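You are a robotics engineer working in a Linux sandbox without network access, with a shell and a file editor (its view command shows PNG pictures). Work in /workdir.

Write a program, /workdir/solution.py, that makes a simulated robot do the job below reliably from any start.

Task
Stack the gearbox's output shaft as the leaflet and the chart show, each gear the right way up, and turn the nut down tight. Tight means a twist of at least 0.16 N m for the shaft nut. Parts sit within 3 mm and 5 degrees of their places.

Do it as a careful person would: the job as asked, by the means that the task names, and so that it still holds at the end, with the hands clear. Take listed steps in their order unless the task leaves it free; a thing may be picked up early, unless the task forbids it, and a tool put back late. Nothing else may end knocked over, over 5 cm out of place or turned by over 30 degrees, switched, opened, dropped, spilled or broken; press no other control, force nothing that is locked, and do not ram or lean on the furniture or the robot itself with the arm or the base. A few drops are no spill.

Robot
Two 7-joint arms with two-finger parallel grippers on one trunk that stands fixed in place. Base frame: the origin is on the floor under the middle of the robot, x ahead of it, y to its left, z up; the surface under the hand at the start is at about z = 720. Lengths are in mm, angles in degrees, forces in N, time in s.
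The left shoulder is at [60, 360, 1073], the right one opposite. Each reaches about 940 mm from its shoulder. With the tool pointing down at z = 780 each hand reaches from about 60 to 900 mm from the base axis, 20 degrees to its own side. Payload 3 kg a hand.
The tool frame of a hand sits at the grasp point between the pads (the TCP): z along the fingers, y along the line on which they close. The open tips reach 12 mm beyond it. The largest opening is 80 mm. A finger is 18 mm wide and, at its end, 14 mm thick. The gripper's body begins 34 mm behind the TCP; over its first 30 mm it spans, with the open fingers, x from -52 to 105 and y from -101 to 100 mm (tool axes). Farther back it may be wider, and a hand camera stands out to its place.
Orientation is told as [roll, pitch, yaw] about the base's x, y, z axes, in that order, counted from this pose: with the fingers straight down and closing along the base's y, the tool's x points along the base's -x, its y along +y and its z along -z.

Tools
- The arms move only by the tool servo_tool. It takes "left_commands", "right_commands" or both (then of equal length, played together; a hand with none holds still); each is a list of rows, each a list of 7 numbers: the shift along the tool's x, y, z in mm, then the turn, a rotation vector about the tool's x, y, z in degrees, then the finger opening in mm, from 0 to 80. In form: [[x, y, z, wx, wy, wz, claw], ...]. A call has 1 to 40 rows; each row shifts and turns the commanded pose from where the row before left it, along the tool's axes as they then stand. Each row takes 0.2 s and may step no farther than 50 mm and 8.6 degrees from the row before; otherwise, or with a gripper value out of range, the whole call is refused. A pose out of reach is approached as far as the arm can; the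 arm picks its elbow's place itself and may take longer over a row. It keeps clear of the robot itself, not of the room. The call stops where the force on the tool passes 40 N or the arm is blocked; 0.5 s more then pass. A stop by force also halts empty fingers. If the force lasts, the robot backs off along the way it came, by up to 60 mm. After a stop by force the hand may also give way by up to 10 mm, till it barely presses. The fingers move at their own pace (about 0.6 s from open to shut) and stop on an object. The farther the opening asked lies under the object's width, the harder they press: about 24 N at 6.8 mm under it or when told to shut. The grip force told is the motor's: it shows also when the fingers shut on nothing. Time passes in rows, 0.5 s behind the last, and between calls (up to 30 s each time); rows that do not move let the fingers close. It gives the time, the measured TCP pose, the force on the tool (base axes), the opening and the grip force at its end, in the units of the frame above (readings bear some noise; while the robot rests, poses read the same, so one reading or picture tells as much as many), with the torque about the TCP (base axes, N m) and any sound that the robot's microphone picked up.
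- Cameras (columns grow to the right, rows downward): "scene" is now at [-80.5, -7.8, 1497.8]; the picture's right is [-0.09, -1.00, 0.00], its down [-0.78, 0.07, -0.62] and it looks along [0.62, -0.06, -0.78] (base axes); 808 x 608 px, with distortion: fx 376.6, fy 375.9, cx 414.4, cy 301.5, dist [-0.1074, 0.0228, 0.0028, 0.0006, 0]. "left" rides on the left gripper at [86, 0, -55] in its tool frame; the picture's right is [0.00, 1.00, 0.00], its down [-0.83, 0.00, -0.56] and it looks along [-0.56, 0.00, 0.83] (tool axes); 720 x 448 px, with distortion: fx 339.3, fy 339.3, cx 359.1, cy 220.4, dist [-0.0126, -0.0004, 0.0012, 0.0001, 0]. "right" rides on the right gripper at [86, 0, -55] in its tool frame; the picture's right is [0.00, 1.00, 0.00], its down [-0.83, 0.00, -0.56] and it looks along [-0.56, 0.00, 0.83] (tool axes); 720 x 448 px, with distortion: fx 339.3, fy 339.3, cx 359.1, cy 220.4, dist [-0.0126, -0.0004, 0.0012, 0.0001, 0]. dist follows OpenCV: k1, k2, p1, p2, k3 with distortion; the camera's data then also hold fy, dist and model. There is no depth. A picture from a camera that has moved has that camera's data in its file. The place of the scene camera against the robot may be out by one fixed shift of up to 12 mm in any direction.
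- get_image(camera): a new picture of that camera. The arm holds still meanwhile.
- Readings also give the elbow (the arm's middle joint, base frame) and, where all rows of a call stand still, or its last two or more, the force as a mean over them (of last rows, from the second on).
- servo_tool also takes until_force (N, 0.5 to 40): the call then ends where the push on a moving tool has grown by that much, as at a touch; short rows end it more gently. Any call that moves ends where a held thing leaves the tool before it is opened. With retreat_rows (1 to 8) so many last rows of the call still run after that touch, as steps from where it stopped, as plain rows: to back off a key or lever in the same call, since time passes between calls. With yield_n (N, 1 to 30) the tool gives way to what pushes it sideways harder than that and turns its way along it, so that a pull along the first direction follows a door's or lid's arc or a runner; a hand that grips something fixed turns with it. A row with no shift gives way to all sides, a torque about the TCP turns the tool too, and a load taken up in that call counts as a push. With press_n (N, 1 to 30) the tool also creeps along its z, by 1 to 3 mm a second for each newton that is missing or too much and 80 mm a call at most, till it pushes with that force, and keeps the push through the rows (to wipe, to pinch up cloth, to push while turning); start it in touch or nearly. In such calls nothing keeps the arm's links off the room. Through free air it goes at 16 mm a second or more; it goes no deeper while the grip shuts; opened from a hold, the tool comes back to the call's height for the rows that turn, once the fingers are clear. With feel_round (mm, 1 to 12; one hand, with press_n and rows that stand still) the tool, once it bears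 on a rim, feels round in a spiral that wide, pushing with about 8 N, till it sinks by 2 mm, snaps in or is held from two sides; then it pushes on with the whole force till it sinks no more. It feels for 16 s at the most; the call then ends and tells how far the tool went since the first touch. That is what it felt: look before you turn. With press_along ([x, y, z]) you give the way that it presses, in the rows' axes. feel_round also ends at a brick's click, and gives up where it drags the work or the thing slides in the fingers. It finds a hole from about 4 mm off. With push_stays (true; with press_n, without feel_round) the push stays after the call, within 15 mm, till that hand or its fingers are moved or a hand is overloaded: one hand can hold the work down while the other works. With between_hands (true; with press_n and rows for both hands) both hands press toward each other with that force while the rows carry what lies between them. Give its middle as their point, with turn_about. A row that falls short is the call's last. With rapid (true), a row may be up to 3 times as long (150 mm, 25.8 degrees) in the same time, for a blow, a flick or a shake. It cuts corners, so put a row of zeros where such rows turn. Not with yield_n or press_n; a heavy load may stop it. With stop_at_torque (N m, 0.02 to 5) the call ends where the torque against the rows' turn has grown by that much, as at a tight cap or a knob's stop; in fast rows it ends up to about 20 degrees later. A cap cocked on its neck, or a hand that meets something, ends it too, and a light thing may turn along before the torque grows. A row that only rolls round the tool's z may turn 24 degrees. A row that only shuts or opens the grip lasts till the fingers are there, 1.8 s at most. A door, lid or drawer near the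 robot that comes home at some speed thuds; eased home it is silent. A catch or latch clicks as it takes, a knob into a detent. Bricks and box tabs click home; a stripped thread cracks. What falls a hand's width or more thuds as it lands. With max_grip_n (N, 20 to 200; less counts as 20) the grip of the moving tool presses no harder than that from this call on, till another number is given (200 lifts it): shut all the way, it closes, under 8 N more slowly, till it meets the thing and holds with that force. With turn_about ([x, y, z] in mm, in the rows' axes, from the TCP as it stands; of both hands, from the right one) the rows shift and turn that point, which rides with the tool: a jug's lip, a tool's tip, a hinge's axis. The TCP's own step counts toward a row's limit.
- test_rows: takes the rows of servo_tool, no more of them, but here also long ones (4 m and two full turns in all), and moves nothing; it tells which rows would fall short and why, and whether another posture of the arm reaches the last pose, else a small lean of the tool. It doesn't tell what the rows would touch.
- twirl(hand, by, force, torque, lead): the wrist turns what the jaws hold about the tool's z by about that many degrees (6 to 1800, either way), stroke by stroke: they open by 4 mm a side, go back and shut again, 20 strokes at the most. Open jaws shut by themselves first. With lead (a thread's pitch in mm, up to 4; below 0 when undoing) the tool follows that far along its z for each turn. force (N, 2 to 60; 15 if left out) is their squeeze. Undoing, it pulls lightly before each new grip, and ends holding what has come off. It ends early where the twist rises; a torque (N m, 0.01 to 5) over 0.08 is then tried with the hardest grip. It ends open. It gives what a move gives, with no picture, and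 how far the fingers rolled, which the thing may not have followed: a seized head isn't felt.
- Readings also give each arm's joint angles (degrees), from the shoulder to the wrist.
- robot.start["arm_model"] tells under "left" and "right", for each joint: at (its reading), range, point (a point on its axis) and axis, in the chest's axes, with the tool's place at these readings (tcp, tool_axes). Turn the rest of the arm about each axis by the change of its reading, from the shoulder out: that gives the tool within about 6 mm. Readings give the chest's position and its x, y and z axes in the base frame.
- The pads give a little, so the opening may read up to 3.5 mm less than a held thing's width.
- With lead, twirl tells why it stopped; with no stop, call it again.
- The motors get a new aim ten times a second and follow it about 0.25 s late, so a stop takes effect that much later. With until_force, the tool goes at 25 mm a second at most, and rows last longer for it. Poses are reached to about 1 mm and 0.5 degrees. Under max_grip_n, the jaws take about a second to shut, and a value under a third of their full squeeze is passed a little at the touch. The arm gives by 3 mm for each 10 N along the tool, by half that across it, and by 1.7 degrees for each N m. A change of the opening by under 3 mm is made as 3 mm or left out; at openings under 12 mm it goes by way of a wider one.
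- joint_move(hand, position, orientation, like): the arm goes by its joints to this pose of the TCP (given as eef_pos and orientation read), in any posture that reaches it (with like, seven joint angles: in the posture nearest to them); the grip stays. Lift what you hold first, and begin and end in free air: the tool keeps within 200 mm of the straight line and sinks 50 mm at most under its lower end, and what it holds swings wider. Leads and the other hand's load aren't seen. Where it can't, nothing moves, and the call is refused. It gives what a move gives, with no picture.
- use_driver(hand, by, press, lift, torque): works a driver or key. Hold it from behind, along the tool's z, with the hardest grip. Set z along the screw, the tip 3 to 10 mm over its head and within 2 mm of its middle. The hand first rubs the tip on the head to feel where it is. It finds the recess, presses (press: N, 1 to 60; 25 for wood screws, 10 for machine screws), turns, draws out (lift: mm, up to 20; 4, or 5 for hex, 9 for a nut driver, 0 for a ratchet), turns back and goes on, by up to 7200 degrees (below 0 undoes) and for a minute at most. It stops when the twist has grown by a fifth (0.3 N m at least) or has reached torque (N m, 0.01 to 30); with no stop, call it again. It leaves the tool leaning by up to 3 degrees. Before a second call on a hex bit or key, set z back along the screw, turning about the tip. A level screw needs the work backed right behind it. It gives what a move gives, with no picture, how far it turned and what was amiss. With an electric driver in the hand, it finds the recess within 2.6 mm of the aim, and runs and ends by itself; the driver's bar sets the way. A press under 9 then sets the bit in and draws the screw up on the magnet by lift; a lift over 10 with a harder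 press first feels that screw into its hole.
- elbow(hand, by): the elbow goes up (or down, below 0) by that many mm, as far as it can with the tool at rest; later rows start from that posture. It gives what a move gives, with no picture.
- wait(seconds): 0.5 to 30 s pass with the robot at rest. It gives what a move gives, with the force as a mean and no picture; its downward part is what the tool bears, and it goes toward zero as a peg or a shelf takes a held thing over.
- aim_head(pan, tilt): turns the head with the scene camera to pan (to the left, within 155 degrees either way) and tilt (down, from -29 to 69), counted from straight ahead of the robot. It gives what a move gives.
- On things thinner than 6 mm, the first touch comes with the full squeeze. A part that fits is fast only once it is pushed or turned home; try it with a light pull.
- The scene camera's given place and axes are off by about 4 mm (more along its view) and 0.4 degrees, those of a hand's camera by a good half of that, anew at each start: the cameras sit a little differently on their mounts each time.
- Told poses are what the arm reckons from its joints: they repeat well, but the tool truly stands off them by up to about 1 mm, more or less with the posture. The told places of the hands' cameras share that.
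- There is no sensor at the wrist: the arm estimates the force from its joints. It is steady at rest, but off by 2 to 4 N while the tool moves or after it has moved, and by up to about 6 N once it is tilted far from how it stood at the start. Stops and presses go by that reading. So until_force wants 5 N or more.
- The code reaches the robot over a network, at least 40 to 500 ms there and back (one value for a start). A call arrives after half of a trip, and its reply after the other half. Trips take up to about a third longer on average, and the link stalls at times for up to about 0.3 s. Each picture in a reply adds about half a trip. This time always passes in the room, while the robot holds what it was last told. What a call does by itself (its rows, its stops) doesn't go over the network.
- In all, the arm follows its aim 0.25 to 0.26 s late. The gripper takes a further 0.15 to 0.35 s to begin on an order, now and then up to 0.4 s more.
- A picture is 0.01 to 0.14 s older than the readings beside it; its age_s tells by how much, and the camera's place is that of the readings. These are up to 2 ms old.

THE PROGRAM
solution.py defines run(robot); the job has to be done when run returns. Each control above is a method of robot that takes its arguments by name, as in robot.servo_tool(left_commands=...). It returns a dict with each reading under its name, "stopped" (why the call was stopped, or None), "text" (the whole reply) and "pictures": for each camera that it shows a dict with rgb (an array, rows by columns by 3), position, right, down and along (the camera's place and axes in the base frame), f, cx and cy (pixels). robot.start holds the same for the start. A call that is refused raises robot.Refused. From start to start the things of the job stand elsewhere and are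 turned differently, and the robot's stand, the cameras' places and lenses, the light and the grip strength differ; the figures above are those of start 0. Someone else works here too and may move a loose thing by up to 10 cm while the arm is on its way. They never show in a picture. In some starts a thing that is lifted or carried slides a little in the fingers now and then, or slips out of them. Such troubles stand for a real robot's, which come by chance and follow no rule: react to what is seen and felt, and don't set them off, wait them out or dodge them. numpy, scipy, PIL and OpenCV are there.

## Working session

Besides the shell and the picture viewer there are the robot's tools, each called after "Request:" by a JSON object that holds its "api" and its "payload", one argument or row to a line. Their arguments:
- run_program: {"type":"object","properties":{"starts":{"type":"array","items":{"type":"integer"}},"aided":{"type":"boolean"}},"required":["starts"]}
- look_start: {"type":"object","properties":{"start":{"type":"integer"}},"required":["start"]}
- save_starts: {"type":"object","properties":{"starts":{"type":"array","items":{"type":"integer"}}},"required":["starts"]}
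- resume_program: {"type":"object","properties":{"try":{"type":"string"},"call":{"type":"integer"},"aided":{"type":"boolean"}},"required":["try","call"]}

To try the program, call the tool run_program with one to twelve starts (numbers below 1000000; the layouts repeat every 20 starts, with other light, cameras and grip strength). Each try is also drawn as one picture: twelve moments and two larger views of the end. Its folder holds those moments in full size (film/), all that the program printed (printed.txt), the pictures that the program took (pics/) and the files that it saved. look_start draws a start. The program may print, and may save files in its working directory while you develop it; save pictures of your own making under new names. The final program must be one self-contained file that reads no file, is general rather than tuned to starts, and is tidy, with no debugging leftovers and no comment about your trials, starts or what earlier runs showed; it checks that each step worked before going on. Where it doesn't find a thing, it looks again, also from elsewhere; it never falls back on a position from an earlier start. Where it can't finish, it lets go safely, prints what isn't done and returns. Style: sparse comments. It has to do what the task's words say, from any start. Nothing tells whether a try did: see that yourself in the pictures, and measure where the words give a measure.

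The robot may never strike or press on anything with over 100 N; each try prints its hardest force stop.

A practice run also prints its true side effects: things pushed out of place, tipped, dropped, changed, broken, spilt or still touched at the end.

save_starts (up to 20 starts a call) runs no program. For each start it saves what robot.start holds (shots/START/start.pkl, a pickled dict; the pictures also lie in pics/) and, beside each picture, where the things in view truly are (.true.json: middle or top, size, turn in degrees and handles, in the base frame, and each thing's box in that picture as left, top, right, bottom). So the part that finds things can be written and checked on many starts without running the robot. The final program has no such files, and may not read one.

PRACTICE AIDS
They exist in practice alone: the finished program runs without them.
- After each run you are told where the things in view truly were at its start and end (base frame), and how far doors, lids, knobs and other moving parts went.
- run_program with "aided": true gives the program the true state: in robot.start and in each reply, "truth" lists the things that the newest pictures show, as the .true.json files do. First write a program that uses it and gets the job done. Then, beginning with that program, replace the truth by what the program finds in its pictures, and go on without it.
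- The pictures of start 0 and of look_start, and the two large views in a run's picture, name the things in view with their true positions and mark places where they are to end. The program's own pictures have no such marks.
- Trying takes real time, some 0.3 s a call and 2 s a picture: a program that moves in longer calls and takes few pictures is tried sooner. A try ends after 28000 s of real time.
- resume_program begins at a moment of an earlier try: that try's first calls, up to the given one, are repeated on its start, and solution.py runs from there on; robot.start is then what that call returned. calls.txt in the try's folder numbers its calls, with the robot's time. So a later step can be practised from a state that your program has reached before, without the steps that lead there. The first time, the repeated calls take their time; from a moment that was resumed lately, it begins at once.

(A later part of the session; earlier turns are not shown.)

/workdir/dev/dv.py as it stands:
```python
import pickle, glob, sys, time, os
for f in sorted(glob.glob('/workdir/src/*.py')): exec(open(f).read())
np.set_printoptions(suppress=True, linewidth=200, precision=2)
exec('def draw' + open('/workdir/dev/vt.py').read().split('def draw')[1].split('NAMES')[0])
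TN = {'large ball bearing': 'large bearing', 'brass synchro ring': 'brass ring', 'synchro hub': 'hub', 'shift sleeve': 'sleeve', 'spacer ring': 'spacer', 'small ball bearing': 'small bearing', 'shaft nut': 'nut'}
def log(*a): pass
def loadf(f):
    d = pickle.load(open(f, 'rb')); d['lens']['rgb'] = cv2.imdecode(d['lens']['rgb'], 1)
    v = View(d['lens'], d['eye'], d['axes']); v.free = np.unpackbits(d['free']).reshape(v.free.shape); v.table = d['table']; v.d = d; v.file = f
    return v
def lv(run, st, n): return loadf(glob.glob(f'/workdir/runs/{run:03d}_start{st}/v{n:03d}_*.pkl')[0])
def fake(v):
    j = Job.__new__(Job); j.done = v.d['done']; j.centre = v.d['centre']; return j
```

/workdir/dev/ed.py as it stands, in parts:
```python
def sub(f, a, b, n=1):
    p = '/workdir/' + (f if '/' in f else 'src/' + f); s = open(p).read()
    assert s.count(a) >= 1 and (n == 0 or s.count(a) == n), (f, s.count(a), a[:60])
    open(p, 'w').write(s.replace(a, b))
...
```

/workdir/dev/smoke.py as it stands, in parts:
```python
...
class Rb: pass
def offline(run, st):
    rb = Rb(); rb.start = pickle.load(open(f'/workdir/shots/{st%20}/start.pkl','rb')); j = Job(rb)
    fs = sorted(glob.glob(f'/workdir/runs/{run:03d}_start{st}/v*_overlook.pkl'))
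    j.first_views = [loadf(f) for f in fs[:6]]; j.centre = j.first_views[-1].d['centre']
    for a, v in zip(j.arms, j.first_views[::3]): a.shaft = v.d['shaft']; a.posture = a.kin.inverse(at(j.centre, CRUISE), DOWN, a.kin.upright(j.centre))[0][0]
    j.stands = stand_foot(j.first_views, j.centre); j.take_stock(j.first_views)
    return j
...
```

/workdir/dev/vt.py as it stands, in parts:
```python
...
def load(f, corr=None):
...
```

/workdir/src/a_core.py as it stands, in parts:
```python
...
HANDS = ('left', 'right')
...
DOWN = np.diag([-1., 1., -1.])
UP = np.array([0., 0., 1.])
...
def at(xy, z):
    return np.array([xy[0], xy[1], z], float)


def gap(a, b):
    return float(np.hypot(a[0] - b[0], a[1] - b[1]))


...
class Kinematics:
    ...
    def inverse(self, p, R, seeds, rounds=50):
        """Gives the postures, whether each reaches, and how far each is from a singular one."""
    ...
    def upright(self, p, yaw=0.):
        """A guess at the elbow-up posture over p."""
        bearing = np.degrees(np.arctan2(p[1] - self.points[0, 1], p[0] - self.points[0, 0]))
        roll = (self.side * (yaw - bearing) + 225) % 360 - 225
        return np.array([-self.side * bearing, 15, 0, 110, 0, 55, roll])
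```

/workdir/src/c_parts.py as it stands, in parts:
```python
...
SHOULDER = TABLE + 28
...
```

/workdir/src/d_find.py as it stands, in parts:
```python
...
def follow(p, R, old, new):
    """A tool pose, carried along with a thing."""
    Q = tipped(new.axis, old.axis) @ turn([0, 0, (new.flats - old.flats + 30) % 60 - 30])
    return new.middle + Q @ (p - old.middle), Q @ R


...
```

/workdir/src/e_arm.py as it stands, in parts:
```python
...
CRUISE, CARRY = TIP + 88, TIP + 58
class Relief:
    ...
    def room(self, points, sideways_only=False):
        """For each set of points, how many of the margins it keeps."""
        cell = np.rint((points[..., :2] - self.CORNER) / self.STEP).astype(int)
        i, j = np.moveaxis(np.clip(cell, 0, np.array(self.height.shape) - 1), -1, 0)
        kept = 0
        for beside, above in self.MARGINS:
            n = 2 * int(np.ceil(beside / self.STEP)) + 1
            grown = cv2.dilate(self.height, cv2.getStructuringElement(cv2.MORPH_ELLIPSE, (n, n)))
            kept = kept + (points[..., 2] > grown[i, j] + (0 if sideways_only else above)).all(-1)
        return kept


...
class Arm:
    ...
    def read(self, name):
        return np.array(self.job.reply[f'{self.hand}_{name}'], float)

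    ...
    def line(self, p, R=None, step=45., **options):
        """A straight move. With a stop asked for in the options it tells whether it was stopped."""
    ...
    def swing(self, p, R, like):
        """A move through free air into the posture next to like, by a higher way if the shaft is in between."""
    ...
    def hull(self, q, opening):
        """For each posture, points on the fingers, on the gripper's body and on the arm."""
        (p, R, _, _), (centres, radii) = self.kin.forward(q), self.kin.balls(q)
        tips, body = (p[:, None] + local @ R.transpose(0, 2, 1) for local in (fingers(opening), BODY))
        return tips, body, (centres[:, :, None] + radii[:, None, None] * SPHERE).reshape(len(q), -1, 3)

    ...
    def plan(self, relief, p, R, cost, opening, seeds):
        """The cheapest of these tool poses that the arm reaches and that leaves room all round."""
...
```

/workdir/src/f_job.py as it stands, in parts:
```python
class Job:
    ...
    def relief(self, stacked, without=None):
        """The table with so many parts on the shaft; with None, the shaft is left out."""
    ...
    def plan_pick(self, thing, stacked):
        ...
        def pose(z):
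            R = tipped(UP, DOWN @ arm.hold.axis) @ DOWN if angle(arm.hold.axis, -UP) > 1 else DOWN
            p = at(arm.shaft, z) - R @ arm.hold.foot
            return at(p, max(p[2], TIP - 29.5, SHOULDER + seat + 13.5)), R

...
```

```bash
cd /workdir && sed -n 321,610p src/f_job.py
```

```text
            if angle(arm.hold.axis, -UP) < 8:
                return arm
            self.set_aside(arm)
        raise Trouble(f'the {name} cannot be held straight')

    def clear_ahead(self):
        """Moves away the parts that the growing stack would put out of reach."""
        waiting = sorted(self.loose, key=lambda t: gap(t.foot, self.centre))
        for step, (name, _) in enumerate(STACK):
            thing = next((t for t in waiting if t.name == name), None)
            waiting = [t for t in waiting if t is not thing]
            if thing and thing.ribs is None and gap(thing.foot, self.centre) < 170:
                now = self.plan_pick(thing, 0)
                if self.plan_pick(thing, step).cost > now.cost + 4:
                    self.set_aside(self.pick(thing, now))

    # Putting on

    def hidden(self, view, shaft):
        """A test for the points that the shaft and the top of the stack hide."""
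        solids = [(SHAFT, 0)] + [(PARTS[name].shape, seat) for name, seat in STACK[:self.done][-3:]]
        return lambda points: np.any([shape.hides(points - shaft - (z - 0.7) * UP, view.eye - shaft - (z - 0.7) * UP)
                                      for shape, z in solids], 0)

    def measure_hold(self, arm, span, tilts):
        arm.check_hold()
        thing, view, (p, R) = arm.held(), arm.view(), arm.pose
        guesses = [turn(tilt * R[:, 1]) for tilt in tilts]
        fits = [fit(view, thing.part.shape, p + Q @ (thing.foot - p), span, Q @ thing.axis, self.hidden(view, arm.shaft), 3)
                for Q in guesses]
        found = max(fits, key=lambda f: f.score - angle(f.axis, thing.axis) / 500)
        log('hold', R.T @ (found.foot - thing.foot), (R.T @ found.axis)[:2] * 57.3, np.array([f.score for f in fits]))
        thing = true_face(view, Loose(thing.name, found.foot, found.axis))
        arm.hold = arm.hold._replace(foot=R.T @ (thing.foot - p), axis=R.T @ thing.axis)

    def thread(self, arm, name, seat):
        """Lowers the held part over the shaft as far as the hand can go."""
        def pose(z):
            R = tipped(UP, DOWN @ arm.hold.axis) @ DOWN if angle(arm.hold.axis, -UP) > 1 else DOWN
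            p = at(arm.shaft, z) - R @ arm.hold.foot
            return at(p, max(p[2], TIP - 29.5, SHOULDER + seat + 13.5)), R

        bore = PARTS[name].shape.bore
        end, step, force = {'nut': (SHAFT.height - 8, 1.5, 6), 'small bearing': (seat + 4, 3, 10)}.get(name, (seat + 1.5, 5, 10))
        arm.swing(at(arm.shaft, CARRY), DOWN, arm.posture)
        for attempt in range(4):
            arm.line(*pose(TIP + 14))
            self.measure_hold(arm, [5, 2, 6, 2, 6], (0, -11, 11, -22, 22))
            if angle(arm.hold.axis, -UP) > 12:
                raise Trouble(f'the {name} hangs askew in the fingers')
            if bore < 12 or attempt:
                arm.line(*pose(TIP + 2))
                arm.settle(arm.hold.foot, arm.shaft + self.rng.normal(0, 0.3 * attempt, 3))
            else:
                arm.line(*pose(TIP + 5))
            touched = arm.line(*pose(SHOULDER + end), step=step, until_force=force)
            log('lowered', touched, arm.held().foot - arm.shaft, arm.read('force'))
            arm.check_hold()
            if arm.held().foot[2] < TIP - (3.5 if name == 'nut' else 6):
                self.threader = arm
                if not touched and bore > 15:
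                    self.measure_hold(arm, [3, 1, 4, 1, 4], [0])
                    arm.settle(arm.hold.foot, arm.shaft)
                return
        raise Trouble(f'the {name} does not go over the shaft')

    def locate(self, view, shaft, leeway=4.5):
        """Where on the shaft the current part is, if at all, and whether that is its seat."""
        name, seat = STACK[self.done]
        shape, hidden, goal = PARTS[name].shape, self.hidden(view, shaft), shaft + seat * UP
        view = view.tuned(PARTS[name])
        play, tilt = min(shape.bore - 12, 7) if shape.bore > 16 else 2, 15 if shape.height < 14 else 8
        fits = [fit(view, shape, shaft + z * UP, [play, play, 7, tilt, tilt], hidden=hidden)
                for z in np.arange(seat + 4, 186, 12)]
        home = fit(view, shape, goal, [1, 1, 2, 1, 1], hidden=hidden)
        found = max([f for f in fits if f.evidence > 0.25 * home.evidence] + [home],
                    key=lambda f: f.score * (1.4 if f.foot[2] > goal[2] + 40 else 1.07 if f is home else 1))
        if found.evidence < 12 or colour_shows_through(view, PARTS[name], found, hidden):
            log('absent', found)
            return None, False
        # The distance from the camera is known less well than the rest.
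        off, ray = found.foot - goal + shape.height * (found.axis - UP), unit(view.eye - goal - shape.height * UP)
        log('scan', np.array([max(f.score for f in fits), home.score]), round(found.evidence), found.foot - goal, off @ ray, np.linalg.norm(np.cross(off, ray)), angle(found.axis, UP))
        if shape.height > 25:  # A long bore is either home or held up far above.
            return found, np.linalg.norm(off) < 7
        return found, abs(off @ ray - 0.5) < leeway and np.linalg.norm(np.cross(off, ray)) < 2 and angle(found.axis, UP) < 4

    def push(self, arm, end):
        """Pushes straight down to end, or till the force is firm."""
        rest = arm.read('force')[2]
        for _ in range(60):
            p, force = arm.pose[0], arm.read('force')[2] - rest
            if force > 30 or p[2] < end[2] - 3:
                break
            if arm.line(arm.aim[0] + at(0.5 * (end - p), -np.clip((33 - force) / 2.5, 1, 8)), step=3, until_force=40):
                break
        log('pushed', arm.pose[0] - end, arm.read('force'), near(self))
        arm.line(arm.pose[0] + 10 * UP, step=10)

    def come_sideways(self, z):
        """A plan to point a hand at the shaft from the side where it has most room down to height z."""
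        R = np.array([attitude(yaw, 75) for yaw in range(0, 360, 10)])
        p = at(self.centre, z) - 8 * unit(R[:, :, 2] * [1, 1, 0])
        return min((arm.plan_sideways(self.relief(None), p, R) for arm in self.arms), key=lambda plan: plan.cost)

    def seat_sideways(self, name, seat):
        """Presses a tight part home, or brings a loose one that lies askew onto the shaft's axis."""
        part = PARTS[name]
        on_top, beside = part.shape.height + 11.8, max(part.grip, 14.5)
        cost, arm, _, R, q = self.come_sideways(SHOULDER + seat + (on_top if part.shape.bore < 16 else beside))
        if cost == np.inf:
            raise Trouble('the shaft cannot be reached from the side')
        log('side', arm.hand, cost, Rot.from_matrix(R @ DOWN).as_euler('xyz', degrees=True).round(), q.round())
        back, shaft = -unit(R[:, 2] * [1, 1, 0]), arm.shaft
        self.give_way(arm)
        arm.swing(at(shaft, CRUISE + 50) + 60 * back, R, q)
        for attempt, shift in enumerate((0, -2, 2, -4, 4, None)):
            arm.claw = 80
            arm.line(at(shaft, max(TIP - 45, SHOULDER + seat + on_top + 20)) + 60 * back, step=30)
            view = arm.view()
            bare = fit(view, SHAFT, shaft, [4, 4, 3, 0.7, 0.7], hidden=lambda points: points[:, 2] < SHOULDER + seat + 50, passes=3)
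            if seat < 100:
                shaft = bare.foot + 130 * (bare.axis - UP)
            found, seated = self.locate(view, shaft, 3)
            log('SIDE', name, seated, near(self))
            if seated and attempt or not found or shift is None:
                break
            if part.shape.bore < 16 or attempt in (2, 4):
                # A wedged part is pushed at its high side.
                high = 0 if part.seal else -0.5 * part.shape.radius * unit(found.axis * [1, 1, 0]) @ back
                end = at(shaft, SHOULDER + seat if part.seal else max(found.foot[2] - 10, SHOULDER + seat))
                end += on_top * UP + (9.3 + shift + high) * back
                arm.rise(max(arm.aim[0][2], found.foot[2] + on_top + 11))
                arm.line(at(end, found.foot[2] + on_top + 11), step=20)
                arm.grip(2 * part.shape.bore + (8 if part.seal else 3))
                self.push(arm, end)
            else:
                middle = found.foot + part.shape.height / 2 * (found.axis - UP)
                arm.line(middle + 4 * back + (part.shape.height + 22) * UP, step=20)
                arm.line(middle + 4 * back + beside * UP, step=4, until_force=8)
                point = R.T @ (middle - arm.pose[0]) * [1, 0, 1]
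                arm.grip(0)
                for _ in range(2):
                    p, Q = arm.pose
                    arm.line(arm.aim[0] + at(shaft - p - Q @ point, 1), step=1.5, until_force=15)
                log('nudged', arm.read('opening'), arm.read('force'), near(self))
                arm.grip(max(part.width, arm.read('opening')) + 10)
                arm.rise(arm.aim[0][2] + 25, step=15)
        arm.line(at(shaft, CRUISE + 50) + 60 * back)
        arm.park()
        if not seated:
            raise Trouble(f'the {name} does not go home')

    def nut_height(self, arm):
        view = arm.view()
        fits = [fit(view, PARTS['nut'].shape, at(arm.shaft, TIP - z), [0.5, 0.5, 4, 2, 2], hidden=self.hidden(view, arm.shaft))
                for z in (2, 8, 14)]
        foot = max(fits, key=lambda f: f.score).foot
        ray = view.eye - foot
        return foot[2] - ray[2] * (foot - arm.shaft)[:2] @ ray[:2] / (ray[:2] @ ray[:2])

    def pull_tight(self, arm, height):
        """Turns the nut on in small steps. The twist is what the wrist sheds as the fingers open."""
        p, yaw, twists = at(arm.shaft, height + 17), arm.read('orientation')[2], [0, 0]
        for _ in range(14):
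            yaw = (yaw + 30) % 60 - 30
            arm.line(p, attitude(yaw))
            arm.grip(0)
            yaw -= 8
            arm.line(p, attitude(yaw))
            loaded = arm.read('moment')[2]
            arm.grip(42)
            twists.append(loaded - arm.read('moment')[2])
            log('twist', yaw, twists[-1], [t['yaw'] for t in self.reply.get('truth') or [] if t['name'] == 'shaft nut'])
            if np.mean(twists[-3:]) > TORQUE:
                return True
        return False

    def tighten(self, arm, seat):
        """Runs the nut down till it sits on its washer, then turns it tight."""
        height = arm.held().foot[2] if arm.hold else self.nut_height(arm)
        for _ in range(14):
            for _ in range(0 if arm.hold else 2):
                arm.aim = arm.pose
                arm.line(at(arm.shaft, height + 17), DOWN, step=5, until_force=8)
            stop = arm.twirl(by=600, lead=1.5, torque=0.2)
            before, height = height, self.nut_height(arm)
            log('twirl', stop, self.reply['fingers rolled'], self.reply['strokes'], arm.pose[0] - arm.shaft, arm.read('orientation'), height - SHOULDER - seat)
            if height < SHOULDER + seat + 3:
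                if ('torque' in stop or height > before - 1) and self.pull_tight(arm, height):
                    return
            elif 'torque' in stop:
                arm.twirl(by=-240, lead=-1.5, force=60)
                arm.grip(42)
        raise Trouble('the nut does not get tight')

    def add(self, name, seat):
        if self.threader:
            self.give_way(self.threader)
            self.threader.stand_over_shaft()
        else:
            self.thread(self.bring(name), name, seat)
        arm = self.threader
        if name == 'nut':
            self.tighten(arm, seat)
            arm.rise(CRUISE)
            return
        arm.grip(80)
        if name == 'small bearing':
            arm.line(at(arm.shaft, TIP + 14), DOWN)
            arm.grip(26)
            self.push(arm, arm.shaft + (seat + PARTS[name].shape.height + 12) * UP)
            arm.grip(80)
        seated = self.locate(arm.view(), arm.shaft)[1]
        log('SEAT', name, seated, near(self))
        arm.rise(CRUISE)
        if not seated:
            self.seat_sideways(name, seat)

    # Recovering

    def withdraw(self, arm):
        """Brings the hand up into free air, empty."""
        arm.aim = p, R = arm.pose
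        lost = arm.hold and arm.read('opening') < arm.hold.width - 4.5
        if lost:
            self.lost_over_shaft = gap(p, self.centre) < 45
        if lost or not arm.hold or self.threader or p[2] < TABLE + 60:
            arm.grip(arm.read('opening') + 8)
        if p[2] < CRUISE - 10:
            if R[2, 2] > -0.5:
                arm.line(p + 10 * UP - max(60 - gap(p, self.centre), 0) * unit(R[:, 2] * [1, 1, 0]), step=15)
            arm.rise(CRUISE, step=25)
        if arm.hold:
            self.give_way(arm)
            self.set_aside(arm)

    def back_off(self):
        for _, arm in product(range(3), sorted(self.arms, key=lambda arm: bool(arm.hold))):
            try:
                self.withdraw(arm)
            except (Trouble, self.robot.Refused) as trouble:
                print(f'While backing off: {trouble}.')

    def persist(self, step, *arguments):
        """Tries a step till it works, with the hands emptied and raised after each setback."""
        for self.setbacks in range(8):
            try:
                return step(*arguments)
            except (Trouble, self.robot.Refused) as trouble:
                log('TROUBLE', trouble)
                self.upset, reason = True, str(trouble).split(';')[0]
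                print(f'Setback after {self.done} parts: {reason}.')
                self.back_off()
        raise Trouble(reason)

    def prepare(self):
        self.find_shaft()
        views = []
        for arm in self.arms:
            self.calibrate(arm)
            views += self.sweep(arm)
        self.first_views, self.stands = views, stand_foot(views, self.centre)
        self.take_stock(views)

    def next_part(self, name, seat):
        if not self.threader and (self.setbacks or self.missing(name)):
            self.search(name)
        if not self.threader and not self.done and self.setbacks < 3:
            self.clear_ahead()
        self.add(name, seat)
        self.done, self.threader, self.lost_over_shaft, self.misses = self.done + 1, None, False, []


def run(robot):
    job = Job(robot)
    try:
        job.persist(job.prepare)
        for name, seat in STACK:
            job.persist(job.next_part, name, seat)
        job.persist(job.give_way, None)
    except Trouble as trouble:
        print(f'Stopped: {trouble}. Not done:', ', '.join(name for name, _ in STACK[job.done:]) or 'parking the arms')
```

```bash
cd /workdir && cat dev/q3.py; echo ------; cat dev/smoke.py; echo ------; cat dev/x6.py; echo ------; cat dev/devtail.py; echo -----; cat dev/build.py; cat dev/ed.py; cat dev/lg
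```

```text
exec(open('/workdir/dev/smoke.py').read())
j = offline(29, 100); j.done = 2
print([(t.name, (t.middle[:2] - j.centre).round()) for t in j.loose if gap(t.middle, j.centre) < 200])
t = min((t for t in j.loose if 'needle' in t.name), key=lambda t: gap(t.foot, j.centre))
for xy in ([29.01, -86.95], [27.22, -88.02], [27.75, -88.6], [27.22, -87.86]):
    j.loose = [u for u in j.loose if u is not t]; t = t._replace(foot=at(j.centre + xy, 720)); j.loose.append(t)
    pl = j.plan_pick(t, 2); arm = pl.arm; rel = j.relief(2, t)
    print(pl.cost, pl.q.round(), [(d, [rel.room(h + d, i == 0)[0] for i, h in enumerate(arm.hull(pl.q[None], 46))]) for d in ([0,0,0],[1,0,0],[-1,0,0],[0,1,0],[0,-1,0])], arm.plan(rel, pl.p[None], pl.R[None], 0, 46, pl.q).cost)
------
exec(open('/workdir/dev/dv.py').read())
def truly(*a): return ''
def log(*a): print(*a) if a[0] in ('finds','heat') else None
class Rb: pass
def offline(run, st):
    rb = Rb(); rb.start = pickle.load(open(f'/workdir/shots/{st%20}/start.pkl','rb')); j = Job(rb)
    fs = sorted(glob.glob(f'/workdir/runs/{run:03d}_start{st}/v*_overlook.pkl'))
    j.first_views = [loadf(f) for f in fs[:6]]; j.centre = j.first_views[-1].d['centre']
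    for a, v in zip(j.arms, j.first_views[::3]): a.shaft = v.d['shaft']; a.posture = a.kin.inverse(at(j.centre, CRUISE), DOWN, a.kin.upright(j.centre))[0][0]
    j.stands = stand_foot(j.first_views, j.centre); j.take_stock(j.first_views)
    return j
if __name__ == '__main__' and 'smoke' in sys.argv[0]:
    j = offline(17, 26); print(len(j.loose), len(j.boards), max(j.plan_pick(t, 0).cost for t in j.loose))
    vs = [lv(17,26,209+i) for i in range(6)]; j.take_stock(vs); j.find_fallen(vs, 'nut'); print(j.loose[0], j.plan_pick(j.loose[0], 0).cost)
    for j.upset in (False, True): print(j.inspect(lv(17,26,39), Loose('needle bearing', np.array([491.,-265,720]))))
------

def run(robot):
    robot.start.setdefault('pictures', {})
    for h in HANDS: robot.start['pictures'][h] = robot.get_image(camera=h)['pictures'][h]
    j = Job(robot); arm = j.arms[1]
    arm.shaft = np.array([544.9431910902832, 49.70822367240864, 748.0635136392283]); j.centre = arm.shaft[:2]; j.done = 16
    arm.claw = 42; j.tighten(arm, 168); arm.rise(CRUISE); print(open('log.txt').read())
------


# ---- development aids
import pickle, time, traceback
np.set_printoptions(suppress=True, linewidth=220, precision=2)
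DEV = {'job': None, 'n': 0, 'truth': {}}
def log(*a):
    j = DEV['job']
    s = ' '.join(f'{x:.2f}' if isinstance(x, (float, np.floating)) else str(x) for x in a).replace('np.float64', '')
    with open('log.txt', 'a') as f: f.write(f"[{j.reply['time']:.0f} v{DEV['n']}] {s}\n")
    if a[0] in ('SEAT', 'SIDE') and a[2] and 'gear' in a[1] and any('gea' in t[0] and t[3] > 5 for t in a[3]): print('WRONG', s)
def near(j):
    ts = [t for t in j.reply.get('truth') or [] if gap(t['centre'], j.centre) < 25]
    return [(t['name'][:10], (np.array(t['centre'][:2]) - j.centre).round().tolist(), t['centre'][2] - t['size'][2] / 2 - SHOULDER, t['tilt']) for t in sorted(ts, key=lambda t: -t['centre'][2])[:2]]
TN = {'large ball bearing': 'large bearing', 'brass synchro ring': 'brass ring', 'synchro hub': 'hub', 'shift sleeve': 'sleeve', 'spacer ring': 'spacer', 'small ball bearing': 'small bearing', 'shaft nut': 'nut'}
def truly(j, thing):
    ts = [t for t in DEV['truth'] or [] if TN.get(t['name'], t['name']) == thing.name]
    return [('true', t['centre'], t['tilt']) for t in sorted(ts, key=lambda t: gap(t['centre'], thing.foot))[:1]]
_init, _view = Job.__init__, Arm.view
def _i(self, robot):
    DEV['job'] = self; _init(self, robot)
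    get = robot.get_image
    def g(**k):
        r = get(**k); DEV['truth'] = r.get('truth'); return r
    robot.get_image = g
def _v(self, *a, **k):
    v = _view(self, *a, **k); DEV['n'] += 1
    tag = traceback.extract_stack()[-2].name
    lens = dict(v.lens); lens['rgb'] = cv2.imencode('.png', lens['rgb'])[1]
    pickle.dump(dict(lens=lens, eye=v.eye, axes=v.axes, free=np.packbits(v.free), table=v.table, pose=self.pose, shaft=self.shaft, done=self.job.done, hand=self.hand,
                     hold=self.hold and tuple(self.hold), truth=self.job.reply.get('truth'), seen=DEV['truth'], centre=self.job.centre), open(f"v{DEV['n']:03d}_{self.job.done:02d}_{tag}.pkl", 'wb'))
    return v
Job.__init__, Arm.view = _i, _v
-----
#!/usr/bin/env python3
import glob, sys, re
s = ''.join(open(f).read() for f in sorted(glob.glob('/workdir/src/*.py')))
if 'final' in sys.argv:
    s = ''.join(l for l in s.splitlines(True) if not re.match(r'\s*log\(', l))
else:
    s += open('/workdir/dev/devtail.py').read()
    for f in sys.argv[1:]: s += open(f).read()
    s += '''_run = run
def run(robot):
    try: _run(robot)
    except Exception as e:
        log('CRASH', traceback.format_exc()); raise SystemExit(repr(e)[:100])
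'''
open('/workdir/solution.py', 'w').write(s)
compile(s, 'solution.py', 'exec'); print(len(s.splitlines()), 'lines')
def sub(f, a, b, n=1):
    p = '/workdir/' + (f if '/' in f else 'src/' + f); s = open(p).read()
    assert s.count(a) >= 1 and (n == 0 or s.count(a) == n), (f, s.count(a), a[:60])
    open(p, 'w').write(s.replace(a, b))
def between(f, a, b, new):
    p = '/workdir/' + (f if '/' in f else 'src/' + f); s = open(p).read(); i = s.index(a); j = s.index(b, i) if b else len(s)
    open(p, 'w').write(s[:i] + new + s[j:])
#!/bin/bash
# usage: lg run start [grep -E pattern]
grep -E "${3:-.}" /workdir/runs/$1_start$2/log.txt | tr -s ' ' | sed "s/\[ /[/g; s/ \]/]/g; s/'//g" | cut -c1-${W:-230}
```

```bash
cd /workdir && W=220 dev/lg 029 100 | head -70
```

```text
[18 v6] cal left [-0.64 -1.92 -3.34] [0.07 -0.26 0.] [545.54 -0.25 748.32] [[0.07, -0.09, -0.07], [0.3, -0.15, -0.39], [0.18, -0.31, -1.21], [-0.6, 0.19, -0.38], [0.53, -0.1, 0.45]] 0.40
[48 v15] cal right [2.07 0.19 -3.75] [-0.19 -0.17 -0.] [545.46 -0.82 747.98] [[0.0, 0.11, 0.05], [-0.08, 0.1, -0.04], [-0.03, 0.12, 0.14], [0.28, -0.14, -0.39], [-0.28, 0.02, 0.33]] 0.40
[56 v18] stock 17 17 [13.5 14.5 9.7 21. 7.7 17.5 10.3 7.7 9.7 12.7 14.5 10.3 7.3 12.6 12. 7.5 3.7]
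[56 v18] plan large bearing [-152.55 73.33] left -0.18 [0. 0. 0.] [41. 28. -0. 145. -0. 7. 41.]
[84 v19] look [(large bearing, (11.5)), (spacer, (2.2))] [-2.17 -0.84 0.]
[86 v20] still large bearing 0.46
[91 v20] grip 61.5 22.9 [0.3 1.6 1.6] [0.03 -0.17 14.5] [40. 28. 0. 145. -1. 7. 42.]
[98 v21] hold [-0.34 -0.36 -0.74] [0.34 -0.02] [0.52 0.52 0.43 0.19 0.19]
[104 v21] lowered False [-0.06 -0.11 141.32] [0.3 1.8 -0.7]
[104 v22] hold [0. 0. 0.] [0.34 -0.02] [0.5]
[106 v23] colour 1.00
[106 v23] scan [0.49 0.11] 260 [-1.23 -0.2 91.24] 83.01 37.40 9.22
[106 v23] SEAT large bearing False [(large ball, [1.0, 1.0], 90.0, 9)]
[110 v23] side right 2.29 [0. 75. 170.] [58. 43. -8. 119. -111. 63. -16.]
[119 v24] colour 1.00
[119 v24] scan [0.45 0.11] 240 [-0.49 0.02 91.07] 83.06 36.92 9.17
[119 v24] SIDE large bearing False [(large ball, [1.0, 1.0], 90.0, 9)]
[150 v24] pushed [1.96 1.15 -0.2] [-1.1 1. 30.9] [(large ball, [-0.0, 1.0], 0.0, 0)]
[153 v25] colour 1.00
[153 v25] scan [0.52 0.52] 278 [-1.03 0.84 1.09] 1.62 1.19 1.66
[153 v25] SIDE large bearing True [(large ball, [-0.0, 1.0], 0.0, 0)]
[161 v25] plan thrust washer [145.8 -267.84] right 0.69 [0. 0. -43.] [8. 46. -0. 104. 0. 31. 51.]
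[166 v26] look [(thrust washer, (18.2)), (hub, (9.4))] [-0.28 0.31 0.]
[169 v27] still thrust washer 0.47
[173 v27] grip 50.8 22.9 [-0.6 -1.7 0.] [0.67 -0.03 6.9] [8. 46. 0. 104. -0. 31. 51.]
[179 v28] hold [1.05 0.13 -1.04] [0.42 0.01] [0.52 0.5 0.5 0.18 0.19]
[184 v28] lowered False [-0.18 0.02 148.65] [1. 0.9 -2.2]
[184 v29] hold [0. 0. 0.] [0.42 0.01] [0.44]
[187 v30] colour 1.00
[187 v30] absent Fit(foot=array([541.6 , -0.49, 767.78]), axis=array([-0.03, 0.01, 1.]), score=0.5046976767625024, evidence=134.72680760391827)
[187 v30] SEAT thrust washer False [(thrust was, [1.0, 1.0], 91.0, 21), (large ball, [-0.0, 1.0], 0.0, 0)]
[190 v30] side right 1.99 [-0. 75. -30.] [10. 71. 15. 64. 38. 101. 40.]
[195 v31] colour 0.00
[195 v31] scan [0.44 0.43] 113 [-0.28 0.26 72.78] 67.11 27.34 23.47
[195 v31] SIDE thrust washer False [(thrust was, [1.0, 1.0], 91.0, 21), (large ball, [-0.0, 1.0], 0.0, 0)]
[206 v31] pushed [3.43 -0.32 12.96] [4.7 -5.7 30.6] [(thrust was, [-0.0, 1.0], 91.0, 14), (large ball, [-0.0, 1.0], 0.0, 0)]
[209 v32] colour 0.00
[209 v32] scan [0.48 0.45] 158 [-0.13 -0.03 74.43] 68.58 28.62 14.75
[209 v32] SIDE thrust washer False [(thrust was, [-0.0, 1.0], 91.0, 14), (large ball, [-0.0, 1.0], 0.0, 0)]
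[219 v32] pushed [0.22 0.14 -3.1] [-2.4 -2.3 2.] [(thrust was, [-0.0, 1.0], 16.0, 0), (large ball, [-0.0, 1.0], 0.0, 0)]
[222 v33] colour 0.00
[222 v33] scan [0.41 0.38] 114 [1.41 -1.61 10.06] 10.36 0.94 25.17
[222 v33] SIDE thrust washer False [(thrust was, [-0.0, 1.0], 16.0, 0), (large ball, [-0.0, 1.0], 0.0, 0)]
[236 v33] pushed [1.1 1.59 -1.24] [-2.1 -2.7 31.1] [(thrust was, [-0.0, 1.0], 16.0, 0), (large ball, [-0.0, 1.0], 0.0, 0)]
[239 v34] colour 0.00
[239 v34] scan [0.43 0.39] 124 [1.01 -1.43 8.55] 8.80 1.00 22.16
[239 v34] SIDE thrust washer False [(thrust was, [-0.0, 1.0], 16.0, 0), (large ball, [-0.0, 1.0], 0.0, 0)]
[252 v34] pushed [1.69 1. -0.5] [-0.4 -1.4 34.3] [(thrust was, [-0.0, 1.0], 16.0, 0), (large ball, [-0.0, 1.0], 0.0, 0)]
[255 v35] colour 0.00
[255 v35] scan [0.41 0.39] 87 [0.43 -1.09 -2.15] -1.61 1.85 0.26
[255 v35] SIDE thrust washer True [(thrust was, [-0.0, 1.0], 16.0, 0), (large ball, [-0.0, 1.0], 0.0, 0)]
[262 v35] plan needle bearing [29.01 -86.95] right 1.96 [0. 0. 135.] [10. 40. 16. 116. -24. 26. -91.]
[268 v36] look [(needle bearing, (10.1)), (large bearing, (0.0))] [-1.79 -1.07 0.]
[271 v36] plan needle bearing [27.22 -88.02] right 1.20 [0. 0. 135.] [28. 38. 0. 118. -0. 24. -107.]
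[276 v37] look [(needle bearing, (9.8)), (large bearing, (0.0))] [0.53 -0.57 0.]
[279 v37] plan needle bearing [27.75 -88.6] right 1.08 [0. 0. 120.] [28. 38. 0. 118. -0. 24. -92.]
[283 v38] look [(needle bearing, (10.4)), (large bearing, (0.0))] [-0.52 0.74 0.]
[286 v38] plan needle bearing [27.22 -87.86] right 2.08 [0. 0. -30.] [10. 40. 16. 117. -24. 26. 74.]
[294 v39] look [(needle bearing, (14.0)), (large bearing, (0.0))] [0.04 -0.68 0.]
[297 v39] TROUBLE the needle bearing is out of reach
[328 v45] stock 15 15 [9.9 20.9 8.1 16.5 10.1 8.1 9.9 12.6 13.9 9.7 7.1 12.4 12. 8.1 3.5]
[328 v45] finds 0 0.05 -0.01 [413. 56. 756.] 83
[360 v51] stock 15 15 [9.6 22.4 7.8 9.1 10.1 7.8 9.6 8.8 10. 11.7 5.1 8.9 10.5 9.9 3.8]
[360 v51] plan needle bearing [28.32 -88.85] right 2.40 [0. 0. -15.] [28. 38. -0. 118. 0. 24. 43.]
[374 v52] pose 144.87 [572.99 -88.77 734.5] [0. 0. 1.] False [(true, [572.0, -88.0, 734.0], 0)]
[374 v52] look [(needle bearing, (10.7)), (large bearing, (0.0))] [-0.82 0.91 0.]
[380 v52] plan needle bearing [27.5 -87.94] right 2.33 [0. 0. 150.] [28. 38. 0. 118. -0. 24. -122.]
[388 v53] pose 141.76 [572.25 -89.31 734.5] [0. 0. 1.] False [(true, [572.0, -88.0, 734.0], 0)]
[388 v53] look [(needle bearing, (9.9)), (large bearing, (0.0))] [-0.68 -0.52 0.]
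[393 v53] plan needle bearing [26.82 -88.46] right 1.20 [0. 0. 135.] [28. 38. 0. 118. -0. 24. -107.]
```

```bash
cd /workdir && cat > dev/q4.py <<'E'
exec(open('/workdir/dev/smoke.py').read())
j = offline(29, 100); j.done = 2
t = min((t for t in j.loose if 'needle' in t.name), key=lambda t: gap(t.foot, j.centre))
xs = ([29.01, -86.95], [27.22, -88.02], [27.75, -88.6], [27.22, -87.86], [27.26,-88.54])
for xy, nx in zip(xs, xs[1:]):
    j.loose = [u for u in j.loose if u is not t]; t = t._replace(foot=at(j.centre + xy, 720)); j.loose.append(t)
    pl = j.plan_pick(t, 2); arm = pl.arm
    s = t._replace(foot=at(j.centre + nx, 720)); j.loose[-1] = s; rel = j.relief(2, s); j.loose[-1] = t
    for th in (t, s):
        p, R = follow(pl.p, pl.R, t, th)
        q, reached, ag = arm.kin.inverse(p[None], R[None], pl.q)
        hi, clear, _ = arm.kin.inverse(p[None] * [1,1,0] + CRUISE*UP, R[None], q, 20)
        hi2, clear2, _ = arm.kin.inverse(p[None] * [1,1,0] + CRUISE*UP, R[None], q, 200)
        print(round(pl.cost,2), q.round(), reached, hi.round(), clear, clear2, [rel.room(h, i == 0)[0] for i, h in enumerate(arm.hull(q, 46))], arm.plan(rel, p[None], R[None], 0, 46, pl.q).cost)
print(arm.kin.limits)
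E
OMP_NUM_THREADS=1 python3 dev/q4.py
```

```text
1.21 [[  28.   38.   -0.  117.   -0.   24. -107.]] [ True] [[  28.    9.   -0.  115.   -0.   56. -107.]] [ True] [ True] [np.int64(2), np.int64(3), np.int64(3)] 0.3
1.21 [[  28.   38.   -0.  118.   -0.   24. -107.]] [ True] [[  28.    8.   -0.  116.   -0.   56. -107.]] [ True] [ True] [np.int64(0), np.int64(3), np.int64(3)] inf
1.83 [[ 10.  40.  16. 117. -24.  26. -76.]] [ True] [[ -3.  10.  32. 116.  -6.  56. -88.]] [ True] [ True] [np.int64(2), np.int64(3), np.int64(3)] 0.3
1.83 [[ 10.  40.  16. 117. -24.  26. -76.]] [ True] [[ -3.  10.  32. 115.  -6.  56. -88.]] [ True] [ True] [np.int64(0), np.int64(3), np.int64(3)] inf
1.33 [[ 28.  38.  -0. 118.  -0.  24.  58.]] [ True] [[ 28.   8.  -0. 116.  -0.  56.  58.]] [ True] [ True] [np.int64(2), np.int64(2), np.int64(3)] 1.3
1.33 [[ 28.  38.  -0. 118.  -0.  24.  58.]] [ True] [[ 28.   8.   0. 116.  -0.  56.  58.]] [ True] [ True] [np.int64(0), np.int64(2), np.int64(3)] inf
2.08 [[ 10.  40.  16. 117. -24.  26.  74.]] [ True] [[ -3.  10.  32. 116.  -6.  56.  62.]] [ True] [ True] [np.int64(0), np.int64(2), np.int64(3)] inf
2.08 [[ 10.  40.  16. 117. -24.  26.  74.]] [ True] [[ -3.  10.  32. 116.  -6.  56.  62.]] [ True] [ True] [np.int64(0), np.int64(2), np.int64(3)] inf
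[[-164.  164.]
 [ -99.   99.]
 [-164.  164.]
 [   6.  174.]
 [-164.  164.]
 [ -33.  179.]
 [-209.  119.]]
```

```bash
cd /workdir && python3 - <<'E'
exec(open('dev/ed.py').read())
sub('e_arm.py', "grown[i, j] + (0 if sideways_only else above)", "grown[i, j] + (-0.2 if sideways_only else above)")
E
python3 dev/build.py; OMP_NUM_THREADS=1 python3 dev/q4.py | head -8; sed -n 503,522p runs/029_start75/calls.txt | cut -c1-260; W=250 dev/lg 029 75 | tail -50
```

```text
1519 lines
1.21 [[  28.   38.   -0.  117.   -0.   24. -107.]] [ True] [[  28.    9.   -0.  115.   -0.   56. -107.]] [ True] [ True] [np.int64(2), np.int64(3), np.int64(3)] 0.3
1.21 [[  28.   38.   -0.  118.   -0.   24. -107.]] [ True] [[  28.    8.   -0.  116.   -0.   56. -107.]] [ True] [ True] [np.int64(2), np.int64(3), np.int64(3)] 0.3
1.08 [[ 28.  38.  -0. 118.  -0.  24. -92.]] [ True] [[ 28.   8.  -0. 116.  -0.  56. -92.]] [ True] [ True] [np.int64(2), np.int64(3), np.int64(3)] 0.3
1.08 [[ 28.  38.  -0. 118.  -0.  24. -92.]] [ True] [[ 28.   8.  -0. 116.  -0.  56. -92.]] [ True] [ True] [np.int64(2), np.int64(3), np.int64(3)] 0.3
1.08 [[ 28.  38.  -0. 118.  -0.  24. -92.]] [ True] [[ 28.   8.  -0. 116.  -0.  56. -92.]] [ True] [ True] [np.int64(2), np.int64(3), np.int64(3)] 0.3
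1.08 [[ 28.  38.  -0. 118.  -0.  24. -92.]] [ True] [[ 28.   8.   0. 116.  -0.  56. -92.]] [ True] [ True] [np.int64(2), np.int64(3), np.int64(3)] 0.3
1.08 [[ 28.  38.  -0. 118.  -0.  24. -92.]] [ True] [[ 28.   8.  -0. 116.  -0.  56. -92.]] [ True] [ True] [np.int64(2), np.int64(3), np.int64(3)] 0.3
1.08 [[ 28.  38.  -0. 118.  -0.  24. -92.]] [ True] [[ 28.   8.  -0. 116.  -0.  56. -92.]] [ True] [ True] [np.int64(2), np.int64(3), np.int64(3)] 0.3
503 739.7 s joint_move
504 742.4 s servo_tool
505 742.5 s get_image
506 746.3 s servo_tool
507 746.4 s get_image
508 747.8 s servo_tool
509 749.0 s servo_tool
510 750.2 s servo_tool
511 754.9 s servo_tool
512 755.9 s servo_tool
513 756.9 s servo_tool
514 758.2 s servo_tool
515 759.6 s servo_tool
516 761.1 s servo_tool
517 762.5 s servo_tool
518 763.8 s servo_tool
519 765.3 s servo_tool
520 766.7 s servo_tool
521 768.1 s servo_tool
522 769.5 s servo_tool
[711 v113] scan [0.52 0.53] 239 [-0.1 0.26 0.97] 0.70 0.72 0.13
[711 v113] SEAT small bearing True [(small ball, [-0.0, 0.0], 151.0, 0), (fourth gea, [-0.0, 0.0], 131.0, 0)]
[713 v113] plan nut washer [106.05 -181.54] right 1.13 [0. 0. 85.] [13. 37. -0. 123. -0. 21. -72.]
[718 v114] pose 141.22 [601.01 -228.87 734.5] [0. 0. 1.] False [(true, [600.0, -229.0, 734.0], 0)]
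[718 v114] look [(nut washer, (13.8)), (spacer, (2.7))] [-0.18 2.81 0.]
[721 v115] still nut washer 0.55
[725 v115] grip 34.4 34.0 [-1. -1. -1.3] [-0.13 0.69 7.7] [14. 37. -0. 122. 1. 21. -72.]
[732 v116] hold [0.37 -1.12 -0.65] [0.93 0.97] [0.42 0.42 0.42 0.2 0.12]
[734 v116] lowered False [0.03 0.14 171.21] [-0.9 -0.7 0.1]
[736 v117] colour 0.00
[736 v117] scan [0.48 0.49] 107 [-1.59 -0.49 0.89] 1.79 0.59 0.20
[736 v117] SEAT nut washer True [(nut washer, [-0.0, 0.0], 164.5, 0), (small ball, [-0.0, 0.0], 151.0, 0)]
[737 v117] plan nut [-139.91 -300.88] right 3.98 [0. 0. -9.] [2. 22. -0. 168. 0. -10. 11.]
[742 v118] pose 65.17 [355.56 -350.16 726.5] [0. 0. 1.] False []
[742 v118] look [(nut, (6.5)), (large bearing, (0.0))] [0.46 0.96 0.]
[746 v119] still nut 0.47
[749 v119] grip 26.5 34.2 [-1.4 -0.8 0.3] [-0.08 -0.25 16.7] [16. 24. 3. 155. 95. -1. -89.]
[755 v119] TROUBLE the shaft is in the way of the right arm
[757 v119] aside nut [-21.17 -173.52] -73.69 [0. -0. 0.] [18. 27. 0. 146. 0. 7. 18.]
[758 v119] aside nut [-21.17 -173.52] -73.69 [0. -0. 0.] [18. 27. 0. 146. 0. 7. 18.]
[760 v119] aside nut [-21.17 -173.52] -73.69 [0. -0. 0.] [18. 27. 0. 146. 0. 7. 18.]
[760 v119] TROUBLE it found no way there; nothing moved
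[761 v119] aside nut [-92.78 148.27] -72.69 [0. -0. 0.] [53. 38. -0. 119. -0. 23. -187.]
[762 v119] aside nut [-92.78 148.27] -72.69 [0. -0. 0.] [53. 38. -0. 119. -0. 23. -187.]
[764 v119] aside nut [-92.78 148.27] -72.69 [0. -0. 0.] [53. 38. -0. 119. -0. 23. -187.]
[764 v119] TROUBLE it found no way there; nothing moved
[765 v119] aside nut [-21.29 -173.75] -73.19 [0. -0. 0.] [18. 27. 0. 146. 1. 7. -42.]
[767 v119] aside nut [-21.29 -173.75] -73.19 [0. -0. 0.] [18. 27. 0. 146. 1. 7. -42.]
[768 v119] aside nut [-21.29 -173.75] -73.19 [0. -0. 0.] [18. 27. 0. 146. 1. 7. -42.]
[768 v119] TROUBLE it found no way there; nothing moved
[770 v119] aside nut [-20.91 -173.51] -73.19 [0. -0. 0.] [18. 27. -0. 146. -0. 7. 79.]
[779 v119] stop stopped in row 1 (right hand): the held thing left the tool; the commanded [-20.63 -174.04 33.3] [-0.2 -1.3 -0.6]
[805 v125] stock 1 1 [4.4]
[805 v125] plan nut [-21.25 -174.89] right 0.60 [0. 0. 140.] [18. 27. -0. 146. -0. 7. -122.]
[814 v126] pose 56.31 [474.88 -224.92 726.5] [0. 0. 1.] False []
[814 v126] look [(nut, (6.4)), (large bearing, (0.0))] [1.07 0.13 0.]
[817 v127] still nut 0.43
[820 v127] grip 26.5 33.9 [0. -1.8 0.3] [0.04 0.36 16.2] [20. 28. -1. 145. 4. 7. -106.]
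[827 v128] hold [-0.12 -0.68 -0.96] [-0.54 0.18] [0.43 0.43 0.43 0.28 0.28]
[834 v128] stop stopped in row 7 (right hand): the force on the tool changed by as much as [0.17 0.46 222.7] [0.1 -1.2 -0.5]
[834 v128] lowered True [0.28 0.17 179.12] [0.1 -1.2 -0.5]
[874 v129] twirl 600.00 4 [0.17 0.86 191.26] [0.6 0.1 -60.1] 8.30
[918 v130] twirl 600.00 4 [0.17 0.66 190.26] [0.8 0.2 -60.5] 5.70
[962 v131] twirl 600.00 4 [0.77 -0.24 187.66] [-0.2 0.3 -59.9] 3.10
[1006 v132] twirl 600.00 4 [0.67 -0.04 185.36] [-0.1 0.1 -60.7] 0.46
[1035 v133] twirl the twist at the wrist rose to the torque asked for 115.00 3 [0.37 0.86 184.96] [0. 0. 88.4] 0.61
[1041 v133] twist 20.40 0.15 []
[1045 v133] twist 12.40 0.22 []
[1050 v133] twist 4.40 0.27 []
[1054 v133] twist -3.60 0.27 []
```

```bash
cd /workdir && cat > dev/q5.py <<'E'
exec(open('/workdir/dev/smoke.py').read())
rb = Rb(); rb.start = pickle.load(open(f'/workdir/shots/15/start.pkl','rb')); j = Job(rb); arm = j.arms[1]
print(arm.kin.points.round())
for d in (270, 290, 310, 330, 350, 370, 400):
    out = []
    for z in (737, 780, 830, 880, 930, 990, 1020):
        p = np.array([60 + d, -360, z]); q, ok, ag = arm.kin.inverse(p, DOWN, arm.kin.upright(p))
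        out.append(f'{q[0,3]:4.0f} {q[0,5]:4.0f} {int(ok[0])} {ag[0]:.2f} |')
    print(d, *out)
import json
ds = []
for s in range(20):
    for f in glob.glob(f'/workdir/shots/{s}/pics/*scene*.true.json'):
        T = json.load(open(f)); T = T if isinstance(T, list) else T['things']
        for t in T:
            c = t.get('centre') or t.get('middle')
            if c and 'board' not in t['name'] and c[2] < 760: ds.append((round(min(gap(c, (60, y)) for y in (360, -360))), s, t['name'], c))
print(*sorted(ds)[:25], sep='\n')
E
OMP_NUM_THREADS=1 python3 dev/q5.py; grep -h "\] grip" runs/02[189]_*/log.txt | python3 -c "
import sys,re
rows=[]
for l in sys.stdin:
    q=[float(x) for x in l.rsplit('[',1)[1].strip(']\n ').split()]
    rows.append(q)
rows.sort(key=lambda q:-q[3])
for q in rows[:25]: print(q)
print(len(rows))"
```

```text
[[  60. -360. 1073.]
 [  60. -360. 1073.]
 [ -29. -364. 1376.]
 [  50. -360. 1399.]
 [ 440. -345. 1354.]
 [ 440. -345. 1354.]
 [ 528. -342. 1247.]]
270  170  -14 0 0.24 |  170   -3 0 0.07 |  170   13 0 0.22 |  170   29 0 0.44 |  170   43 0 0.52 |  170   56 0 0.51 |  169   62 1 0.50 |
290  169  -11 1 0.24 |  170   -1 0 0.09 |  170   12 0 0.18 |  170   27 0 0.39 |  170   40 0 0.52 |  170   53 1 0.51 |  167   59 1 0.54 |
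310  166   -8 1 0.23 |  170    1 1 0.11 |  170   12 0 0.17 |  170   25 0 0.36 |  170   38 0 0.51 |  167   51 1 0.55 |  164   57 1 0.56 |
330  163   -5 1 0.23 |  166    3 1 0.13 |  168   13 1 0.17 |  169   25 1 0.34 |  167   37 1 0.49 |  164   50 1 0.57 |  161   56 1 0.57 |
350  160   -3 1 0.23 |  163    4 1 0.16 |  165   14 1 0.19 |  165   25 1 0.33 |  164   36 1 0.46 |  160   49 1 0.57 |  158   54 1 0.57 |
370  157   -1 1 0.24 |  159    6 1 0.18 |  161   16 1 0.20 |  162   26 1 0.32 |  161   36 1 0.44 |  157   48 1 0.56 |  155   53 1 0.56 |
400  152    3 1 0.26 |  154    9 1 0.21 |  156   18 1 0.23 |  156   27 1 0.32 |  155   36 1 0.43 |  152   47 1 0.54 |  150   52 1 0.55 |
(235, 5, 'small ball bearing', [292.0, -395.0, 727.0])
(264, 5, 'needle bearing', [308.0, 269.0, 734.0])
(266, 1, 'second gear', [323.0, 401.0, 734.0])
(288, 1, 'spacer ring', [335.0, -275.0, 726.0])
(300, 15, 'small ball bearing', [337.0, -475.0, 727.0])
(307, 14, 'spacer ring', [330.0, -213.0, 726.0])
(308, 3, 'small ball bearing', [368.0, -376.0, 727.0])
(310, 11, 'needle bearing', [369.0, 389.0, 734.0])
(313, 0, 'small ball bearing', [373.0, -357.0, 727.0])
(315, 5, 'synchro hub', [274.0, 129.0, 728.0])
(318, 14, 'second gear', [359.0, 252.0, 734.0])
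(320, 19, 'spacer ring', [376.0, -409.0, 726.0])
(323, 15, 'needle bearing', [359.0, 239.0, 734.0])
(327, 14, 'small ball bearing', [387.0, -344.0, 727.0])
(342, 5, 'needle bearing', [307.0, -123.0, 734.0])
(344, 6, 'needle bearing', [395.0, 438.0, 734.0])
(346, 6, 'small ball bearing', [403.0, -403.0, 727.0])
(349, 11, 'second gear', [397.0, 268.0, 734.0])
(351, 5, 'first gear', [407.0, -306.0, 734.0])
(354, 15, 'needle bearing', [309.0, -108.0, 734.0])
(362, 16, 'second gear', [400.0, 483.0, 734.0])
(363, 6, 'second gear', [415.0, 283.0, 734.0])
(368, 5, 'second gear', [391.0, 200.0, 734.0])
(376, 19, 'second gear', [421.0, 254.0, 734.0])
(378, 1, 'third gear', [438.0, 367.0, 731.0])
[-5.0, 19.0, -0.0, 167.0, -0.0, -6.0, -5.0]
[1.0, 22.0, -0.0, 166.0, -0.0, -8.0, 1.0]
[-4.0, 23.0, 0.0, 166.0, 1.0, -9.0, -4.0]
[20.0, 17.0, -1.0, 166.0, -3.0, -4.0, 22.0]
[0.0, 22.0, 0.0, 166.0, 0.0, -8.0, 0.0]
[22.0, 20.0, -1.0, 165.0, -2.0, -5.0, 24.0]
[-9.0, 23.0, 1.0, 165.0, 1.0, -8.0, -10.0]
[22.0, 20.0, -0.0, 165.0, -1.0, -5.0, 23.0]
[2.0, 23.0, -16.0, 164.0, -44.0, -9.0, 33.0]
[-9.0, 23.0, 0.0, 164.0, -0.0, -7.0, -9.0]
[3.0, 23.0, -0.0, 163.0, -0.0, -6.0, 3.0]
[-12.0, 20.0, -1.0, 162.0, -1.0, -2.0, -12.0]
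[9.0, 19.0, -0.0, 161.0, -2.0, -0.0, 10.0]
[15.0, 18.0, 0.0, 161.0, -2.0, 0.0, 16.0]
[-8.0, 15.0, -0.0, 160.0, -7.0, 31.0, -1.0]
[-73.0, -53.0, 121.0, 160.0, 105.0, 45.0, -48.0]
[18.0, 17.0, 1.0, 160.0, 16.0, 29.0, 3.0]
[-7.0, 23.0, 0.0, 160.0, 0.0, -4.0, -8.0]
[11.0, 19.0, 0.0, 159.0, -2.0, 1.0, 14.0]
[-20.0, 19.0, 0.0, 159.0, 0.0, 2.0, -20.0]
[-20.0, 19.0, -0.0, 159.0, 1.0, 1.0, -20.0]
[-10.0, 23.0, 0.0, 159.0, 2.0, -2.0, 7.0]
[25.0, 20.0, 1.0, 158.0, -0.0, 2.0, 26.0]
[19.0, 23.0, 1.0, 158.0, 8.0, -2.0, 35.0]
[-9.0, 23.0, 1.0, 158.0, 9.0, -2.0, 2.0]
530
```

```bash
cd /workdir && cat > dev/x7.py <<'E'

def run(robot):
    robot.start.setdefault('pictures', {})
    for h in HANDS: robot.start['pictures'][h] = robot.get_image(camera=h)['pictures'][h]
    j = Job(robot); arm = j.arms[1]; arm.claw = 0
    j.centre = np.array([495., -50.]); arm.shaft = at(j.centre, SHOULDER); arm.posture = arm.kin.inverse(at(j.centre, CRUISE), DOWN, arm.kin.upright(j.centre))[0][0]
    def show(t): print(t, j.reply['time'], arm.pose[0], arm.read('joint angles').round(), arm.read('elbow'), j.reply['stopped'])
    show('start')
    j.reply = robot.elbow(hand='right', by=300); show('elbow'); print(j.reply['text'][:200])
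    arm.line(at([470, -380], CRUISE)); show('out')
    j.reply = robot.elbow(hand='right', by=300); show('elbow')
    arm.swing(at(arm.shaft, CARRY), DOWN, arm.posture); show('swing')
E
python3 dev/build.py dev/x7.py
```

```text
1531 lines
```

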